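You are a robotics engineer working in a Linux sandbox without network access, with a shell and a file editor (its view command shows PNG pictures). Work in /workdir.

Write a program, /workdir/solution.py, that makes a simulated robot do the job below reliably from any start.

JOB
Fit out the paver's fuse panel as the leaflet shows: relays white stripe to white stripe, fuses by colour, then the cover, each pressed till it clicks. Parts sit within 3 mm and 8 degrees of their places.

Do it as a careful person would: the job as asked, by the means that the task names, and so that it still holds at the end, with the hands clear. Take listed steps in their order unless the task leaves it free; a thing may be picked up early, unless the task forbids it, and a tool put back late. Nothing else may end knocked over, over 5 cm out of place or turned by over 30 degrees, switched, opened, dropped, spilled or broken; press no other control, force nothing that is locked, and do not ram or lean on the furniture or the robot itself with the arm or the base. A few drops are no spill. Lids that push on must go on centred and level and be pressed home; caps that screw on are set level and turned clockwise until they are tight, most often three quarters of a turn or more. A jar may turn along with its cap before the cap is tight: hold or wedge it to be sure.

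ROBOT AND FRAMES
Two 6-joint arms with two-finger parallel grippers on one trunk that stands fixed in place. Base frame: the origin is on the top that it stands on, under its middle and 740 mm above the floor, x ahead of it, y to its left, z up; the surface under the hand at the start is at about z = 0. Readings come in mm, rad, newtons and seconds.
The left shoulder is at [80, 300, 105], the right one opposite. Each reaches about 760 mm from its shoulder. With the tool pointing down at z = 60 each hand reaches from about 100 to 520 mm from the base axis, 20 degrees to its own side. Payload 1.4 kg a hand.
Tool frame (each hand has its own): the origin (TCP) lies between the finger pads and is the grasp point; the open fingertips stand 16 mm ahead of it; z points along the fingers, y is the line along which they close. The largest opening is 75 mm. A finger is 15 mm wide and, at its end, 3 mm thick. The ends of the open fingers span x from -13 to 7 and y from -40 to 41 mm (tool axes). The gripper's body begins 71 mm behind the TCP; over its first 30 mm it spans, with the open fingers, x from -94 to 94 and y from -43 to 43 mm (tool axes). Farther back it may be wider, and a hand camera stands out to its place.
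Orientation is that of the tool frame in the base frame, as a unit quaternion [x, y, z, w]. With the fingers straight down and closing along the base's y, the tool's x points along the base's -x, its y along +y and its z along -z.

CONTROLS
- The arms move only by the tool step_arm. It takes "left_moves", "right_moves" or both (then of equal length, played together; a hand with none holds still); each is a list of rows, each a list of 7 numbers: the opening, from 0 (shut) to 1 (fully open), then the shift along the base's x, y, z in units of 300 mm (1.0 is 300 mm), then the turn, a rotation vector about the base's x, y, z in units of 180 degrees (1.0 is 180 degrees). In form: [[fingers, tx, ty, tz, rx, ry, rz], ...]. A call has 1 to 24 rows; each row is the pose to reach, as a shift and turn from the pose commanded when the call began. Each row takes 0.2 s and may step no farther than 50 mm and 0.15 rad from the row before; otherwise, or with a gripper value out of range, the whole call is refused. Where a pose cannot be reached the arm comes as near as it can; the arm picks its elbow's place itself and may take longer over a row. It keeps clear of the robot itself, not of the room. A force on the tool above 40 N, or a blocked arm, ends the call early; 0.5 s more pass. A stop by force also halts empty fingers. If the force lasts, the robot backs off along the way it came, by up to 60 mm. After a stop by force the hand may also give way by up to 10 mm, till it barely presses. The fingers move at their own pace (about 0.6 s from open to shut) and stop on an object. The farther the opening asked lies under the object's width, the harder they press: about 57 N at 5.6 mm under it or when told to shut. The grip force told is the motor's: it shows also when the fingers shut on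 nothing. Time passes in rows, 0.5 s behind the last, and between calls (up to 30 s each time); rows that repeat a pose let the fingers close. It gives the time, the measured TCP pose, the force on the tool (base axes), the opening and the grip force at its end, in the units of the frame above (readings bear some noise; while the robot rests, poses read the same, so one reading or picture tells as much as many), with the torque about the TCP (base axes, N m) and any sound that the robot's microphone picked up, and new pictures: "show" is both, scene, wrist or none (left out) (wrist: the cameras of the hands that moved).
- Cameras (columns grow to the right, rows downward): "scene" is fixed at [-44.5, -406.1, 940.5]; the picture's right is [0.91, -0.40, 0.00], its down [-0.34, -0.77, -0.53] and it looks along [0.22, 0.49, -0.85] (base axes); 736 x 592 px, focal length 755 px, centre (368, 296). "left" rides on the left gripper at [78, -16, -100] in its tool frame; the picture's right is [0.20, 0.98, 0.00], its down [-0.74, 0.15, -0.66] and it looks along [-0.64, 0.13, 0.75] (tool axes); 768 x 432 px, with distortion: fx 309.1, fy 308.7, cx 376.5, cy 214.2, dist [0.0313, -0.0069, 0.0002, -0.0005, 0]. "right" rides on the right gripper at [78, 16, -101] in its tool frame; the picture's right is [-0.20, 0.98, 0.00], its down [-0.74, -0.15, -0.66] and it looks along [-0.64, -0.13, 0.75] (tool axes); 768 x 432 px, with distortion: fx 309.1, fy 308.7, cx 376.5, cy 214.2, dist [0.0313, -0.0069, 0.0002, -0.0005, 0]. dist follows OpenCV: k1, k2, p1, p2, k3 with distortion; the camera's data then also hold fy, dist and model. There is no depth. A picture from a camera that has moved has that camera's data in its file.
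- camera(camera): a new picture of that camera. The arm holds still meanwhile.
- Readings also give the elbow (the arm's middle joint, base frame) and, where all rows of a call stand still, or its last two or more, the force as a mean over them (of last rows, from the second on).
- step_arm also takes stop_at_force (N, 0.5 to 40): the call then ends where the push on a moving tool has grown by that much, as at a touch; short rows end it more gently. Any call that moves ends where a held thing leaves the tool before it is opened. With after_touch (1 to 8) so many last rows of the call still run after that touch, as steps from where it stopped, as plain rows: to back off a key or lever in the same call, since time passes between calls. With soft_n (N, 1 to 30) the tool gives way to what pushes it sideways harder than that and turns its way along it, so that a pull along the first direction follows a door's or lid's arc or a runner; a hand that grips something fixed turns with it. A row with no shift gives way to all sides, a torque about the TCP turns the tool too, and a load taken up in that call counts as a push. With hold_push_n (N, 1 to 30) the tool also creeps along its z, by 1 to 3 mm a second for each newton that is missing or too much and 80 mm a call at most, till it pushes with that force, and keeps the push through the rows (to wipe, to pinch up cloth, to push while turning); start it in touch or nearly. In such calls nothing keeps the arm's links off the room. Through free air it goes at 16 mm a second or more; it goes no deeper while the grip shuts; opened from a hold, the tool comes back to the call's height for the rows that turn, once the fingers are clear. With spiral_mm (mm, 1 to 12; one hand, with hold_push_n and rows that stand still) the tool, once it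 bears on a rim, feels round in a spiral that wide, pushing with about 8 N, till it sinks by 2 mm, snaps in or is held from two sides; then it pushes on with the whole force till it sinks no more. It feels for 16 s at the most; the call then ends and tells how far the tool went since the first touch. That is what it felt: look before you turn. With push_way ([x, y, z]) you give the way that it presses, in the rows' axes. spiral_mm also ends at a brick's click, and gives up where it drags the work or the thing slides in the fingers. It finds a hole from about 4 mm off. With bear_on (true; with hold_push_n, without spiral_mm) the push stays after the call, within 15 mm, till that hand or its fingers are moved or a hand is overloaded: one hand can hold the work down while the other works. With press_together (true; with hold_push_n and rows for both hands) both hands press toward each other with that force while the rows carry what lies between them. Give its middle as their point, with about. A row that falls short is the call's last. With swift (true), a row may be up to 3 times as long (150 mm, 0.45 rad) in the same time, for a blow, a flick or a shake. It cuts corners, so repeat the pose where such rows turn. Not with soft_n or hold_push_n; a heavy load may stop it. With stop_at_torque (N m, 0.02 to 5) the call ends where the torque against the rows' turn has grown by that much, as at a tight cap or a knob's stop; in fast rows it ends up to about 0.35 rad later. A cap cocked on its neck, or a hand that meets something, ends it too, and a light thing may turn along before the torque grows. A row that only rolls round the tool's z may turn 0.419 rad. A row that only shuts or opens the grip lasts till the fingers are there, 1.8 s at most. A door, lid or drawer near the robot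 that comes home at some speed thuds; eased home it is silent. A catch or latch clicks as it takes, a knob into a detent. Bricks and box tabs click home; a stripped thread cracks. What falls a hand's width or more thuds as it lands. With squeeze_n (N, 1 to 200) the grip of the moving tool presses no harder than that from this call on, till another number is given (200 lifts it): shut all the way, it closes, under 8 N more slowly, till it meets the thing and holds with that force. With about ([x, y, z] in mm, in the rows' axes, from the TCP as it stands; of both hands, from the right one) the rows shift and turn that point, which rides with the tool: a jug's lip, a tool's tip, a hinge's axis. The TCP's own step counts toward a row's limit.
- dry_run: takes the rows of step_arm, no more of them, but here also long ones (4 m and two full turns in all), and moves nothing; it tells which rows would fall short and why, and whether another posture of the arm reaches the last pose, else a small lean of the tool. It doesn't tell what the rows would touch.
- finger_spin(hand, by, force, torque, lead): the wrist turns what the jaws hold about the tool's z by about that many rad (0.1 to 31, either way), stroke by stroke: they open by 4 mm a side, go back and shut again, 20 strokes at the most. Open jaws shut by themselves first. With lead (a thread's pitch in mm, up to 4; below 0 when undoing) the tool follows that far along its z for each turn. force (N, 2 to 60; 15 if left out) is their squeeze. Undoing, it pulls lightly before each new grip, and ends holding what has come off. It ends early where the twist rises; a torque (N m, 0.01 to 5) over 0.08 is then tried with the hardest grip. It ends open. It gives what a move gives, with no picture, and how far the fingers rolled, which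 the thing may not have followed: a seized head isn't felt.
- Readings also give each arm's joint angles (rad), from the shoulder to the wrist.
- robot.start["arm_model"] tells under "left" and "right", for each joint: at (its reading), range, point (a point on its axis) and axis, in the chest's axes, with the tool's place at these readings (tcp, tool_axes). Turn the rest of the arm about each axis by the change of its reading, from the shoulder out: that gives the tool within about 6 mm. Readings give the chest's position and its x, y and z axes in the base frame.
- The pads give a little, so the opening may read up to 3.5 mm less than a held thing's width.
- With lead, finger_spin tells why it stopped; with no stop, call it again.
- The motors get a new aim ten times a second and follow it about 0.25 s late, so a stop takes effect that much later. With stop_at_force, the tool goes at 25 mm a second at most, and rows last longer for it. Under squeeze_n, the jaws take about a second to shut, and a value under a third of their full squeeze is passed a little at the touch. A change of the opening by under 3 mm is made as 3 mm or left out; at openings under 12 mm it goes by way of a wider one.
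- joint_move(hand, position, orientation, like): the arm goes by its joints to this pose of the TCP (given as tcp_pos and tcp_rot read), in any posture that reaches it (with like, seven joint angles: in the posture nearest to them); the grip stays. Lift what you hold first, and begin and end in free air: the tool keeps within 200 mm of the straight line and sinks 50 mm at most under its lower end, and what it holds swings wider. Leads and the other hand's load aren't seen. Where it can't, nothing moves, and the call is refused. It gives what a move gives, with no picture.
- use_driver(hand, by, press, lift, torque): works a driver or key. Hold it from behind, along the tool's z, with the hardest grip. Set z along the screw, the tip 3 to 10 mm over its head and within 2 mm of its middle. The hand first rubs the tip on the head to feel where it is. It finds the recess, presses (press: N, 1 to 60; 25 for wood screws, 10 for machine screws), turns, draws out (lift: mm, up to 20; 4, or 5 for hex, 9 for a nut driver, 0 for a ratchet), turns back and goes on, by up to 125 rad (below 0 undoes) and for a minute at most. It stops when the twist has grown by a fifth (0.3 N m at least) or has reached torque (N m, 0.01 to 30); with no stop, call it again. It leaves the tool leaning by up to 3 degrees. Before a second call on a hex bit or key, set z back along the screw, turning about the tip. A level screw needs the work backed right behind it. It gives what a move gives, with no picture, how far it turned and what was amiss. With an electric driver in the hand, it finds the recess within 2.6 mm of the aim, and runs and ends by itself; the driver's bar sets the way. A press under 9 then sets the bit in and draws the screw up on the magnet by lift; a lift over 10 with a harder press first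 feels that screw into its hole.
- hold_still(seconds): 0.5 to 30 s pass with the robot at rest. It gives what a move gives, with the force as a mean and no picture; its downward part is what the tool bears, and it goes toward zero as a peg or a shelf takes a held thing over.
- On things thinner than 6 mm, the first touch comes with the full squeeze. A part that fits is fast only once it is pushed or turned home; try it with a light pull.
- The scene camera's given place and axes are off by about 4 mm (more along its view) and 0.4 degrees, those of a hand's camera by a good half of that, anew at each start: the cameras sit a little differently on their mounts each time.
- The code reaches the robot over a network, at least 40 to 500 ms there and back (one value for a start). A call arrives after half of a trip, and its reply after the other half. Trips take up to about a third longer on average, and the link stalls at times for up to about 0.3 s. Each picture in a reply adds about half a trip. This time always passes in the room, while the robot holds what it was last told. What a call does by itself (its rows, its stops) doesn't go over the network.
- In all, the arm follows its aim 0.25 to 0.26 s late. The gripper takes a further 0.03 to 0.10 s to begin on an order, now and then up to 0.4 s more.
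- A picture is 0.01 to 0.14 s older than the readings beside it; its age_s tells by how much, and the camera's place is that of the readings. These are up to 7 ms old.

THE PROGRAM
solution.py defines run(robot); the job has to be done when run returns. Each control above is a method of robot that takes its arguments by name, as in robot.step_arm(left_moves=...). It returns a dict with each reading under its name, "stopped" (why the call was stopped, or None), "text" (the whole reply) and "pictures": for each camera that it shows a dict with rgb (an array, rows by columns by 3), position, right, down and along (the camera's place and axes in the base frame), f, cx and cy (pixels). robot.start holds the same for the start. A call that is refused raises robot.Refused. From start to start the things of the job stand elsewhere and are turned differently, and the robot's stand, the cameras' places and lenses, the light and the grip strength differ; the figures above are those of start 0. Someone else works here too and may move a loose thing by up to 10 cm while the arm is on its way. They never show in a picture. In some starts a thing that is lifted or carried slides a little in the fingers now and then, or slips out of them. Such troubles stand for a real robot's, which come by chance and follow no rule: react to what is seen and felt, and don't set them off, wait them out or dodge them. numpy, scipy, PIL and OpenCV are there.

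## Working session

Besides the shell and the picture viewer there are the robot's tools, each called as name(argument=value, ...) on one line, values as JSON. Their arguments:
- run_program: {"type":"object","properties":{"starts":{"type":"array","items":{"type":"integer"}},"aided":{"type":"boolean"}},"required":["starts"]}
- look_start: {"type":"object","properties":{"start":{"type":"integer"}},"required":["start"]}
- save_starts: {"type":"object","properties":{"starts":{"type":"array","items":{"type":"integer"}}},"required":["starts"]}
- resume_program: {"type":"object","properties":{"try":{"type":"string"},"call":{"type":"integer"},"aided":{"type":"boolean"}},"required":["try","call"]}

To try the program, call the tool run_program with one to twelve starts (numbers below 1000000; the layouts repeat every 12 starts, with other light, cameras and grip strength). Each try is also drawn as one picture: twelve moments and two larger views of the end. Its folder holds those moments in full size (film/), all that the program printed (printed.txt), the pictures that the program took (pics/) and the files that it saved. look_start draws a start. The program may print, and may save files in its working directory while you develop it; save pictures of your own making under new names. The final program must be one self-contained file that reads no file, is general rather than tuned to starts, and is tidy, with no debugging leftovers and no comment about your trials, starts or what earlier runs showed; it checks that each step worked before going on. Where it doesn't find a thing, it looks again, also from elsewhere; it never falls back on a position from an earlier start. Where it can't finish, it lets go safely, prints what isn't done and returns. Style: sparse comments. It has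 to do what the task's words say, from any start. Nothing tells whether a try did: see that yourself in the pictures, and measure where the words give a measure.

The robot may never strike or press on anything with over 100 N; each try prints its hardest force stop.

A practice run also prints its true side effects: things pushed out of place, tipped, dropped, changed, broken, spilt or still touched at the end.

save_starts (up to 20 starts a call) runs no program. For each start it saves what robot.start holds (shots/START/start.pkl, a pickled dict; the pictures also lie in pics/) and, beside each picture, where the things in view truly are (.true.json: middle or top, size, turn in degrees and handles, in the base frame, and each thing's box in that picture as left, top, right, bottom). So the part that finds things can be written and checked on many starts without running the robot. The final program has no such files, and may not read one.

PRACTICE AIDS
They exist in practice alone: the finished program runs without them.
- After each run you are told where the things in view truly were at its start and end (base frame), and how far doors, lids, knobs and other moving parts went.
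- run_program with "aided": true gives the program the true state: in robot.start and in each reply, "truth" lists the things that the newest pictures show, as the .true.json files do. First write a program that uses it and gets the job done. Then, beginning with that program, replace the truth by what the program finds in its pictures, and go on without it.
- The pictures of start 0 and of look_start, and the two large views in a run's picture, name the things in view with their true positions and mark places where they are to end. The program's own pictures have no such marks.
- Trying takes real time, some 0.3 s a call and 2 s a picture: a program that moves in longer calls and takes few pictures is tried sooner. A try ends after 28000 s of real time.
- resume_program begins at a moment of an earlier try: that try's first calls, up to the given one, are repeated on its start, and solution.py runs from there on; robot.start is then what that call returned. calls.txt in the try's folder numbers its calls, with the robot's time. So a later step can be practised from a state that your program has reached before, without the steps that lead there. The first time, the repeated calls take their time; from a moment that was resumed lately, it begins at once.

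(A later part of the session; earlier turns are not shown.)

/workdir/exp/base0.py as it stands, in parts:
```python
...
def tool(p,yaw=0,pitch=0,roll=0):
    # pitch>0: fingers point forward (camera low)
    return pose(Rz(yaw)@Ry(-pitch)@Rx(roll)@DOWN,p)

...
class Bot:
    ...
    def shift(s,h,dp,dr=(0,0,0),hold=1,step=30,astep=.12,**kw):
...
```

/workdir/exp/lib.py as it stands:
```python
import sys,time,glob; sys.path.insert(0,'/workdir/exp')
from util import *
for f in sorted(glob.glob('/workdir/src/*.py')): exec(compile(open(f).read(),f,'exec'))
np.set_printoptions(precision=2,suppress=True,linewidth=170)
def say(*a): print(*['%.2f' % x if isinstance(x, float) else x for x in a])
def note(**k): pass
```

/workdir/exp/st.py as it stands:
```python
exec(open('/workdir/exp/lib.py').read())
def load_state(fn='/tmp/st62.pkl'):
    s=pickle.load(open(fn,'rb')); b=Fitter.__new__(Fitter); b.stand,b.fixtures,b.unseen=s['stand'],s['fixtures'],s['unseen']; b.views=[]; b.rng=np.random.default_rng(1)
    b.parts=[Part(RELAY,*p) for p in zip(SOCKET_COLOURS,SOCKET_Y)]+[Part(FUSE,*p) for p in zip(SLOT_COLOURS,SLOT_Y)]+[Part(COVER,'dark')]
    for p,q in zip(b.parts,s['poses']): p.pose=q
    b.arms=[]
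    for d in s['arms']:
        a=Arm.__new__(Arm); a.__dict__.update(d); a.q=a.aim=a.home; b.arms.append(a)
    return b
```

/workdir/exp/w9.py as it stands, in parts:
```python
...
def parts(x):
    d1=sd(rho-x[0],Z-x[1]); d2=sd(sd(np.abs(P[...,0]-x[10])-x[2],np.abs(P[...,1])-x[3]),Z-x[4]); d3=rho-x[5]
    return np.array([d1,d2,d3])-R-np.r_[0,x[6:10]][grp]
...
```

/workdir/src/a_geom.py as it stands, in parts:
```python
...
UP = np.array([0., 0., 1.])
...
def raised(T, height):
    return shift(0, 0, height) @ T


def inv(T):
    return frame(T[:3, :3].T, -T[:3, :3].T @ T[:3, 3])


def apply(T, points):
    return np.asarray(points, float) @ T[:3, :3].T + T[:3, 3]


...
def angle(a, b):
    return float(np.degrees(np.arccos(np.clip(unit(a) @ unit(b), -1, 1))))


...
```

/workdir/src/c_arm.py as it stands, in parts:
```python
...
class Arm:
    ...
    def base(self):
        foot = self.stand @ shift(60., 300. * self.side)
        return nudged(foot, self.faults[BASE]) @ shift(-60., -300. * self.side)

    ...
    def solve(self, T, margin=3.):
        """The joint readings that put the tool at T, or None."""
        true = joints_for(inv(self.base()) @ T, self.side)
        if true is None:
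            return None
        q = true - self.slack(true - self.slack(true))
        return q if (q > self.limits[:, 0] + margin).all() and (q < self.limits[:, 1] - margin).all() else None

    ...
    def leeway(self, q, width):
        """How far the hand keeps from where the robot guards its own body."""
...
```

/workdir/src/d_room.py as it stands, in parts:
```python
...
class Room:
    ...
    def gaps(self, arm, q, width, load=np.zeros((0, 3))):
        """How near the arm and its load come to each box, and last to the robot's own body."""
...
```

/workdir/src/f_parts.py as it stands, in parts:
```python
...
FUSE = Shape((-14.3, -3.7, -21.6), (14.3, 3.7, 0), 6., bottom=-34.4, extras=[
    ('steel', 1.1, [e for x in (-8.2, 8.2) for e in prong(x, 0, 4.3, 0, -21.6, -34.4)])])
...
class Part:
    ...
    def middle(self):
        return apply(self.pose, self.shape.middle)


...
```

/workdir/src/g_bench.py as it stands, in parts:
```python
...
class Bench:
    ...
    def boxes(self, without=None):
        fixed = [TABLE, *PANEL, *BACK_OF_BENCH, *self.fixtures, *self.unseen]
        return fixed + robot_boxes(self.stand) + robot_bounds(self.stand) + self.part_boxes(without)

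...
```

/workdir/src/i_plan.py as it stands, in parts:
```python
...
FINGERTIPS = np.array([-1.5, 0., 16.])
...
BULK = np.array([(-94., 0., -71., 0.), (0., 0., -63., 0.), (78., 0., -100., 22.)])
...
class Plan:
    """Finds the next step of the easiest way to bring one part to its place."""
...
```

```bash
cd /workdir; cat > exp/q5.py <<'E'
exec(open('/workdir/exp/st.py').read().split("if sys.argv[0]")[0])
from collections import Counter
for st in map(int,sys.argv[1:]):
    b=load_state(f'/tmp/st{st}.pkl'); part=b.parts[6]; pl=Plan(b,part); pose=part.pose; shape=FUSE; hull=apply(pose,shape.hull); rng=np.random.default_rng(0)
    print(st,apply(inv(b.stand),part.middle()).round(), 'limits',b.arms[0].limits.T.round() if st==14 else '')
    n=len(b.boxes(part)); k0=6+len(b.fixtures)+len(b.unseen)+1
    names=['fix']*k0+['trunk','pole','baseL','baseR','plL','plR','Gtrunk','GbL','GbR','GplL','GplR']
    for arm in b.arms:
        C=Counter(); tl=[]
        for _ in range(6000):
            draw=rng.uniform(-1,1,6); x,y,_=apply(pose,shape.middle+.4*shape.half*draw[:3])
            T=tool((x,y,hull[:,2].max()),*draw[3:]*(180,60,45))@shift(*-(FINGERTIPS+(6.5*np.sign(draw[4]),0,0)))
            q=arm.solve(T); ab=None if q is None else arm.solve(raised(T,45))
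            if ab is None: C['ik']+=1; continue
            g=pl.rooms[arm].gaps(arm,q,0); bad=[names[k] if k<len(names) else 'part' for k in np.flatnonzero(g[:-1]<.3)]
            if min(g[-1],arm.leeway(ab,0))<3.3: bad.append('own')
            if (apply(T,BULK[:,:3])[:,2]-BULK[:,3]).min()<4.3: bad.append('bulk')
            C[' '.join(sorted(set(bad)))]+=1
            if not bad: tl.append(angle(T[:3,2],-UP))
        rd=apply(inv(arm.base()),part.middle())
        print('  ',arm.name,rd.round(),C.most_common(9),'ok',C[''],np.percentile(tl,(0,50)).round() if tl else '')
E
export OMP_NUM_THREADS=1 OPENBLAS_NUM_THREADS=1; python exp/q5.py 14 26 38 50 62 74
```

```text
14 [  23. -179.    4.] limits [[-148.  -88.    2.  -88.    2. -118.]
 [ 173.  118.  175.   88.  178.  118.]]
   left [  13. -178.   12.] [('ik', 4243), ('pole', 438), ('bulk fix pole', 137), ('GplR own', 104), ('own', 92), ('GplR pole', 74), ('Gtrunk own pole trunk', 69), ('GbR GplR baseR own part', 51), ('Gtrunk bulk fix own pole trunk', 51)] ok 47 [16. 41.]
   right [  34. -180.    5.] [('ik', 3390), ('GbR GplR baseR own', 728), ('own', 456), ('GbR GplR own', 229), ('GplR own', 182), ('GbR baseR own', 175), ('GbR GplR baseR bulk fix own plR', 121), ('GbR own', 114), ('own pole', 104)] ok 7 [22. 35.]
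26 [  24. -178.    4.] limits 
   left [  13. -177.   12.] [('ik', 4237), ('pole', 444), ('bulk fix pole', 136), ('own', 97), ('GplR own', 94), ('Gtrunk own pole trunk', 72), ('GplR pole', 65), ('', 54), ('Gtrunk bulk fix own pole trunk', 54)] ok 54 [16. 41.]
   right [  35. -180.    3.] [('ik', 3378), ('GbR GplR baseR own', 705), ('own', 475), ('GbR GplR own', 227), ('GplR own', 180), ('GbR baseR own', 177), ('GbR GplR baseR bulk fix own plR', 120), ('GbR own', 119), ('own pole', 110)] ok 8 [22. 35.]
38 [  23. -179.    4.] limits 
   left [  12. -178.   11.] [('ik', 4242), ('pole', 440), ('bulk fix pole', 136), ('GplR own', 103), ('own', 87), ('GplR pole', 82), ('Gtrunk own pole trunk', 68), ('GbR GplR baseR own part', 52), ('Gtrunk bulk fix own pole trunk', 51)] ok 50 [16. 41.]
   right [  34. -181.    3.] [('ik', 3399), ('GbR GplR baseR own', 723), ('own', 460), ('GbR GplR own', 227), ('GplR own', 180), ('GbR baseR own', 177), ('GbR GplR baseR bulk fix own plR', 127), ('GbR own', 111), ('own pole', 100)] ok 9 [22. 38.]
50 [  25. -179.    4.] limits 
   left [  14. -177.   11.] [('ik', 4238), ('pole', 419), ('bulk fix pole', 128), ('GplR own', 105), ('own', 100), ('GplR pole', 78), ('Gtrunk own pole trunk', 65), ('Gtrunk bulk fix own pole trunk', 51), ('GbR GplR baseR own part', 50)] ok 44 [16. 42.]
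   right [  35. -182.    5.] [('ik', 3454), ('GbR GplR baseR own', 741), ('own', 422), ('GbR GplR own', 243), ('GplR own', 193), ('GbR baseR own', 159), ('GbR GplR baseR bulk fix own plR', 129), ('GbR own', 94), ('own pole', 94)] ok 4 [28. 36.]
62 [  23. -180.    4.] limits 
   left [  12. -178.   13.] [('ik', 4244), ('pole', 438), ('bulk fix pole', 135), ('GplR own', 102), ('own', 86), ('GplR pole', 83), ('Gtrunk own pole trunk', 67), ('GbR GplR baseR own part', 53), ('', 50)] ok 50 [16. 41.]
   right [  34. -182.    5.] [('ik', 3438), ('GbR GplR baseR own', 728), ('own', 440), ('GbR GplR own', 227), ('GplR own', 187), ('GbR baseR own', 173), ('GbR GplR baseR bulk fix own plR', 122), ('GbR own', 106), ('own pole', 98)] ok 3 [28. 35.]
74 [  23. -179.    4.] limits 
   left [  12. -178.   10.] [('ik', 4239), ('pole', 450), ('bulk fix pole', 137), ('GplR own', 108), ('own', 83), ('GplR pole', 73), ('Gtrunk own pole trunk', 66), ('Gtrunk bulk fix own pole trunk', 48), ('', 47)] ok 47 [12. 41.]
   right [  33. -181.    5.] [('ik', 3417), ('GbR GplR baseR own', 711), ('own', 469), ('GbR GplR own', 215), ('GbR baseR own', 182), ('GplR own', 175), ('GbR GplR baseR bulk fix own plR', 124), ('GbR own', 113), ('own pole', 100)] ok 4 [28. 41.]
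```

```bash
cd /workdir; ls; wc -l src/*.py; diff <(cat solution.py) exp/final_v1.py && echo same; ls runs | tail -20; ls /tmp/st*.pkl
```

```text
build.py
dev_tail.py
exp
pics
runs
shots
solution.py
src
src_ctx10
src_ctx11
src_ctx3
src_ctx4
src_ctx5
src_ctx7
src_ctx9
start0
v
   167 src/a_geom.py
   176 src/b_panel.py
   288 src/c_arm.py
   120 src/d_room.py
   218 src/e_fit.py
   159 src/f_parts.py
   206 src/g_bench.py
   144 src/h_find.py
   306 src/i_plan.py
   363 src/j_work.py
  2147 total
same
028_start157
028_start158
028_start159
028_start161
028_start163
028_start164
028_start165
028_start167
028_start177
029_start164
030_start168
030_start169
030_start170
030_start172
030_start173
030_start174
030_start176
030_start178
030_start179
030_start189
/tmp/st14.pkl
/tmp/st164.pkl
/tmp/st26.pkl
/tmp/st38.pkl
/tmp/st50.pkl
/tmp/st58.pkl
/tmp/st59.pkl
/tmp/st60.pkl
/tmp/st61.pkl
/tmp/st62.pkl
/tmp/st63.pkl
/tmp/st64.pkl
/tmp/st65.pkl
/tmp/st66.pkl
/tmp/st67.pkl
/tmp/st68.pkl
/tmp/st69.pkl
/tmp/st74.pkl
```

```bash
cd /workdir; cat src/j_work.py
```

```text
# ---------------------------------------------------------------- the work

# Heights over its seat at which a part meets the panel, and under which it has entered.
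MOUTH = {FUSE: 12.4, RELAY: 9.5, COVER: 8.}
ENTERED = {FUSE: 7.8, RELAY: 7., COVER: 4.5}
PUSHES = {FUSE: (4, 8, 11, 14, 17, 20, 23, 26), RELAY: (5, 10, 15, 19, 23, 27, 31), COVER: (4, 9, 13, 17, 21, 25, 29)}
FEELS = [(0, 0), (0, 0), (0, 1.2), (0, -1.2), (1.2, 0), (-1.2, 0)]
PIVOT_LEAD = 10.
TIME_LIMIT = 5000.


def over_panel(point):
    return Room(PANEL).distances(point[None] * (1, 1, 0)).min() < 0


class Fitter(Finder):
    """Carries out the steps, and checks each of them."""

    def holder(self, part):
        return next((arm for arm in self.arms if arm.part is part), None)

    def search(self, part):
        """Looks for a part round where it was last known, then all over the table."""
        self.views = []
        for distance in (200, 240, 280) if part.near is not None else ():
            with contextlib.suppress(Trouble):
                self.close_up(part.near, distance)
            if len(self.views) > 1:
                self.find([part])
            if part.pose is not None:
                return
        self.survey()
        self.find([part])
        if part.pose is None:
            raise Trouble('it is nowhere to be seen')

    def recheck(self, part, view):
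        """Updates the pose of a part that should lie where it did; gives how far it has changed."""
        shape, before = part.shape, part.pose
        evidence = [Evidence(view, shape, part.colour, part.middle(), 25)]
        odd, turn = apart(shape, before, nearest_rest(shape, before)) > 1, 200 / shape.radius
        ranges = [spaced(6, 3), spaced(6, 3), [0], [0], [0], spaced(2.1 * turn, turn)]
        spread = (1.5, 1.5, odd, 2 * odd, 2 * odd, turn / 3)
        pose, _ = fit_near(evidence, before, shape.middle, np.eye(3), ranges, spread)
        outline, filled, shown = quality(evidence, pose)
        say('recheck', part.name, apart(shape, before, pose), np.array([outline, filled, shown]), audit(part, pose))
        note(fit=(part.name, pose), before=before)
        sought, part.near = part.near is not None and norm(part.near - part.middle()) < 6, None
        change = apart(shape, before, pose)
        painted = outline * min(1., filled / .4) > (.25 if sought else .5) and not (odd and change > 6)
        glaring = outline > (.4 if sought else .6) and change < 4
        if shown > .25 and not painted and not glaring:
            part.near, part.pose = part.middle(), None
            if sought:
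                raise Trouble('it shows too badly from there')
            return np.inf
        part.place(pose if shown > .25 else before)
        return apart(shape, before, part.pose)

    def held_evidence(self, arm):
        part, view, hand = arm.part, copy.copy(self.look(arm)), arm.pose()
        view.blind = np.zeros_like(view.blind)
        view.hide(apply(hand, hand_pieces(0)[2]), 2)
        note(hand=hand, before=part.held)
        return [Evidence(view, part.shape, part.colour, apply(hand @ part.held, part.shape.middle), 40)]

    def measure(self, arm, trust):
        """Finds out how a part lies between the fingers."""
        part = arm.part
        if abs(part.held[1, 2]) > .9 and part.shape is FUSE:
            part.held = shift(0, part.held[1, 2] * (arm.width + .7) / 2 - part.held[1, 3]) @ part.held
        elif not -4 < arm.width - span(part.shape, part.held) < 3:
            raise Trouble('it has slipped')
        held, found = fit_held(self.held_evidence(arm), arm.pose(), part.held, PINCH, trust)
        say('measure', part.name, apart(part.shape, part.held, held), 'lean %.0f' % lean(held), held[:3, 3].round(1), float(found), audit(part, arm.pose() @ held))
        note(fit=(part.name, arm.pose() @ held))
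        if found < .35 or arm.width < 3.5:
            raise Trouble('it has slipped')
        part.held = held

    def unmoved(self, arm):
        """Whether the held part lies in the fingers as it did; if not, it is measured anew, off the dark panel."""
        part = arm.part
        held, found = track_held(self.held_evidence(arm), arm.pose(), part.held)
        say('track', part.name, apart(part.shape, part.held, held), 'lean %.0f' % lean(held), held[:3, 3].round(1), float(found), audit(part, arm.pose() @ held))
        note(fit=(part.name, arm.pose() @ held))
        if arm.width > 3.5 and found > .42 and apart(part.shape, part.held, held) < 1.3 + part.shape.radius / 100:
            part.held = held
            return True
        if over_panel(arm.pose()[:3, 3]):
            arm.slide(raised(arm.pose(), max(0., 110 - arm.pose()[2, 3])), 10.)
            arm.slide(shift(-80) @ arm.pose(), hold=3)
        self.measure(arm, .7)
        return False

    def hover(self, arm, T, show='wrist'):
        self.travel(arm, arm.solve(raised(T, HOVER), 1.))
        with contextlib.suppress(Trouble):
            arm.reset()
        say('  reset', arm.aim - arm.q)
        arm.send([], 1, show)

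    def carry(self, arm, T):
        """Brings the held part over a pose of the tool; tells whether it has stayed as it was in the fingers."""
        self.hover(arm, T)
        return self.unmoved(arm)

    def descend(self, arm, T, heights, tip=FINGERTIPS, **options):
        for height in heights:
            goal = raised(T, height)
            arm.slide(goal, 8.)
            short, push = apply(arm.pose(), tip)[2] - apply(goal, tip)[2], arm.force[2]
            if short > 12 or (short > 6 and push > 7) or (height > 5 and push > 12):
                raise Trouble('something is in the way')
            arm.settle(goal, tip, **options)
            say('  down', height, gap(arm.pose() @ shift(*tip), goal @ shift(*tip)) * [1, 1, 1, 57, 57, 57])

    def rise(self, arm, **options):
        arm.slide(raised(arm.pose(), HOVER), 10., **options)

    def release(self, arm, pose, spare):
        part = arm.part
        part.pose, part.held, arm.part = pose, None, None
        arm.grip(min(arm.width + spare, 75.))
        self.rise(arm)

    def take(self, part, arm, goal):
        grip, opening = goal
        arm.opening = opening / 75
        self.hover(arm, part.pose @ grip.tool)
        if self.recheck(part, self.look(arm)) > 6:
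            return
        T = part.pose @ grip.tool
        self.descend(arm, T, (26, 13), within=1.2, tries=2)
        self.descend(arm, T, (0,), within=1., tries=3)
        off = np.clip(apply(inv(arm.pose()) @ T, PAD) - PAD, -6, 6) * (1, 0, 1)
        arm.grip(0, 6)
        say('gripped', arm.width, grip.span)
        rolled = part.shape is FUSE and abs(arm.width - 2 * FUSE.half[1]) < 1.3
        if not rolled and not -(15 if grip.span > 30 and part.shape is FUSE else 4) < arm.width - grip.span < 2.5:
            part.near, part.pose = part.middle(), None
            arm.grip(opening)
            raise Trouble('the fingers missed it')
        part.pose, part.held, arm.part = None, shift(*off) @ grip.held, part
        self.rise(arm, hold=3, show='wrist')
        self.measure(arm, .5)

    def drag(self, part, arm, goal):
        touch, way = goal
        arm.opening = 0.
        self.hover(arm, part.pose @ touch)
        if self.recheck(part, self.look(arm)) > 6:
            return
        T = part.pose @ touch
        self.descend(arm, T, (20, 6), within=1.5, tries=2)
        part.dragged_from.append(part.middle())
        part.near, part.pose = part.middle() + way, None
        part.failures.append((arm, T))
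        arm.slide(raised(T, -5), 3.)
        arm.follow([shift(*share * way) @ raised(T, -5) for share in np.linspace(0, 1, 13)[1:]])
        say('  dragged', gap(arm.pose(), T), way, arm.force)
        self.rise(arm)

    def lower(self, part, arm, T):
        self.descend(arm, T, (16, 4), apply(part.held, part.shape.middle), within=2., tries=1)
        arm.slide(raised(T, -1.5), 2.)

    def set_down(self, part, arm, pose):
        if self.carry(arm, pose @ inv(part.held)):
            self.lower(part, arm, pose @ inv(part.held))
            self.release(arm, nearest_rest(part.shape, arm.pose() @ part.held), 16)

    def pivot(self, part, arm, y):
        """Lets a loosely held fuse swing down; the soft arm has to lead its path to get the push."""
        if self.carry(arm, shift(PIVOT_GAP) @ pivot_path(part.held, y)[0]):
            path, tips = pivot_path(part.held, y), apply(part.held, (0, 0, FUSE.bottom))
            self.descend(arm, shift(PIVOT_GAP) @ path[0], (12, 0), tips, within=1.5, tries=2)
            arm.grip(0, squeeze=2)
            arm.follow([shift(x) @ path[0] for x in np.linspace(PIVOT_GAP, -PIVOT_LEAD, 5)[1:]]
                       + [shift(-PIVOT_LEAD) @ T for T in path[1:]])
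            say('  pivoted', gap(arm.pose(), path[-1]) * [1, 1, 1, 57, 57, 57], arm.reply[arm.name + '_finger_force'])
            arm.grip(0)
            part.held = pivoted(part.held)
            arm.slide(shift(6, 0, HOVER) @ arm.pose(), 10., hold=3, show='wrist')
            self.measure(arm, .25)

    def bear_down(self, arm, T, tip, forces, entered=np.inf):
        """Pushes harder and harder till there is a click; gives the heights over T at the touch and at the end."""
        def miss():
            return apply(arm.pose(), tip) - apply(T, tip)

        clicks, heights = arm.clicks, []
        with contextlib.suppress(Trouble):
            for force in forces:
                arm.push(T, tip, force, hold=2)
                say('  push', force, gap(arm.pose() @ shift(*tip), T @ shift(*tip)) * [1, 1, 1, 57, 57, 57], arm.reply.get('heard'))
                heights.append(miss()[2])
                blocked = len(heights) > 2 and heights[-1] > entered
                if arm.clicks > clicks or blocked or heights[-1] < -7 or norm(miss()[:2]) > 11:
                    break
        arm.push(T, tip, 1., hold=2)
        return (heights + [miss()[2]])[0], miss()[2]

    def insert(self, part, arm, seat):
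        shape, mouth = part.shape, MOUTH[part.shape]
        if not self.carry(arm, seat @ inv(part.held)):
            return

        def line_up(heights, **options):
            T, tip = shift(*feel) @ seat @ inv(part.held), apply(part.held, (0, 0, shape.bottom))
            self.descend(arm, T, heights, tip, lever=max(50., 1.6 * shape.radius), **options)
            return T, tip

        for attempt, feel in enumerate(FEELS):
            line_up((mouth + 5,) if attempt else (mouth + 18, mouth + 5), within=1.5, tries=2)
            arm.send([], 2, 'wrist')
            if not self.unmoved(arm):
                return
            T, tip = line_up((mouth + 2.5,), within=.55, tries=12)
            clicks = arm.clicks
            arm.slide(raised(T, mouth - 3), 2.)
            touch, height = self.bear_down(arm, T, tip, PUSHES[shape], ENTERED[shape] + 2.5 * (attempt % 2))
            part.fitted = arm.clicks > clicks
            say('inserted', part.fitted, float(touch), gap(arm.pose() @ part.held, seat) * [1, 1, 1, 57, 57, 57])
            if part.fitted or -7 < height < ENTERED[shape] - 1:
                self.release(arm, seat if part.fitted else raised(seat, max(height, 0)), 17 if shape is COVER else 8)
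                return None if part.fitted else self.press(part, arm, T, seat)
            # Where the part met the panel tells its distance from the camera better than a picture does.
            sight = unit(apply(part.held, shape.middle) - arm.eye()[:3, 3])
            early = touch - mouth - np.clip(touch - mouth, -.7, .7)
            part.held = shift(*sight * np.clip(early, -3, 2)) @ part.held
            arm.slide(raised(arm.pose(), 8), 4.)
        raise Trouble('it will not go in')

    def press(self, part, arm, T, seat):
        """Presses a part that has entered its place home with the shut fingers."""
        top, clicks = frame(T[:3, :3], seat[:3, 3]) @ shift(*-FINGERTIPS), arm.clicks
        arm.grip(0)
        self.descend(arm, top, (MOUTH[part.shape] + 3,), within=.8, tries=6)
        arm.slide(raised(top, part.pose[2, 3] - seat[2, 3] - 1), 3.)
        self.bear_down(arm, top, FINGERTIPS, (4, 9, 14, 19, 23, 27, 30))
        part.fitted = arm.clicks > clicks
        say('pressed', part.fitted, gap(arm.pose(), top))
        self.rise(arm)
        if not part.fitted:
            raise Trouble('it did not click')
        part.pose = seat

    def put_away(self, arm):
        """Gets rid of a held part on a free spot, where it can be looked for; it may meet the table early."""
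        part = arm.part
        for _ in range(3):
            step = Plan(self, part).anywhere(arm) if arm.part else NO_WAY
            if step.kind:
                part.failures.append((arm, step.tool))
                with contextlib.suppress(Trouble):
                    self.hover(arm, step.tool, None)
                    with contextlib.suppress(Trouble):
                        self.lower(part, arm, step.tool)
                    part.near = apply(arm.pose() @ part.held, part.shape.middle)
                    self.release(arm, None, 16)

    def recover(self, arm, trouble):
        """Finds out whether a hand still has its part, and gets it into free air."""
        part = arm.part
        if part:
            with contextlib.suppress(Trouble):
                arm.grip(0)
            if arm.width < 3.5:
                below = arm.pose()[:3, 3] * (1, 1, 0)
                part.near, part.held, arm.part = below + BLOCK_TOP * UP * over_panel(below), None, None
        if arm.pose()[2, 3] < 100:
            with contextlib.suppress(Trouble):
                self.rise(arm)
        if arm.part and 'slipped' in str(trouble):
            self.put_away(arm)

    def work_on(self, part):
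        """Takes step after step with one part, till it is fitted or has given trouble too often."""
        troubles = 0
        for _ in range(24):
            if part.fitted or troubles > 2 or max(arm.reply['time_s'] for arm in self.arms) > TIME_LIMIT:
                break
            step = NO_WAY
            try:
                if part.pose is None and part.held is None:
                    self.search(part)
                step = Plan(self, part).next_step(self.holder(part))
                if step.kind is None:
                    part.near, part.pose = part.near if part.pose is None else part.middle(), None
                    raise Trouble('there is no way to bring it to its place')
                say('==', part.name, step.kind, step.arm.name, float(step.cost), step.tool[:3, 3].round(), 'tilt %.0f' % angle(step.tool[:3, 2], -UP), 't=%d' % step.arm.reply['time_s'])
                getattr(self, step.kind)(part, step.arm, step.goal)
            except Trouble as trouble:
                print(f'{part.name}: {trouble}')
                troubles += .3 if isinstance(trouble, Barred) else 1
                if step.kind:
                    part.failures.append((step.arm, step.tool))
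                    self.recover(step.arm, trouble)
        if self.holder(part):
            self.put_away(self.holder(part))

    def seen_in_place(self, part, view):
        """Whether a picture shows a part in its seat; None where it does not show the seat."""
        top = apply(part.pose, part.shape.inside * (1, 1, 0))
        if not self.clarity(view, top).all():
            return None
        paint = view.sample(view.project(top), paint_masks(view)[part.colour]().astype(np.float32)).mean()
        outline = quality([Evidence(view, part.shape, part.colour, part.middle())], part.pose)[0]
        say('  look over', part.name, float(outline), float(paint))
        return outline > .22 or paint > (.9 if part.colour == 'grey' else .38)

    def look_over(self):
        """Checks by eye that the parts which have clicked home are all there."""
        self.views = []
        for part in [part for part in self.parts if part.fitted]:
            signs = [self.seen_in_place(part, view) for view in self.views]
            for _ in range(3):
                if not any(signs):
                    with contextlib.suppress(Trouble):
                        self.close_up(part.pose[:3, 3], 170)
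                        signs.append(self.seen_in_place(part, self.views[-1]))
            if not any(signs) and signs.count(False) > 1:
                print(f'{part.name}: it is not in its place')
                part.fitted, part.pose, part.near = False, None, None

    def do_job(self):
        self.locate_panel()
        self.survey()
        self.find_fixtures()
        self.find(self.parts)
        say('found', [(part.name[:3], part.pose is not None and audit(part, part.pose)) for part in self.parts])
        missing = [part for part in self.parts if part.pose is None]
        if missing:
            self.survey()
            self.find(missing)
        relays, fuses, cover = ([part for part in self.parts if part.shape is shape] for shape in (RELAY, FUSE, COVER))
        for part in relays * 3 + fuses * 3:
            self.work_on(part)
        self.look_over()
        for part in relays + fuses:
            self.work_on(part)
        if all(part.fitted for part in relays + fuses):
            for part in cover * 3:
                self.work_on(part)


def run(robot):
    fitter = Fitter(robot)
    fitter.parts = ([Part(RELAY, *place) for place in zip(SOCKET_COLOURS, SOCKET_Y)]
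                    + [Part(FUSE, *place) for place in zip(SLOT_COLOURS, SLOT_Y)] + [Part(COVER, 'dark')])
    note(fitter=watch(fitter))
    try:
        fitter.do_job()
    except Trouble as trouble:
        print(trouble)
    for arm in fitter.arms:
        with contextlib.suppress(Trouble):
            fitter.park(arm)
    missing = [part.name for part in fitter.parts if not part.fitted]
    print('Not fitted: ' + ', '.join(missing) if missing else 'The panel is fitted out.')
```

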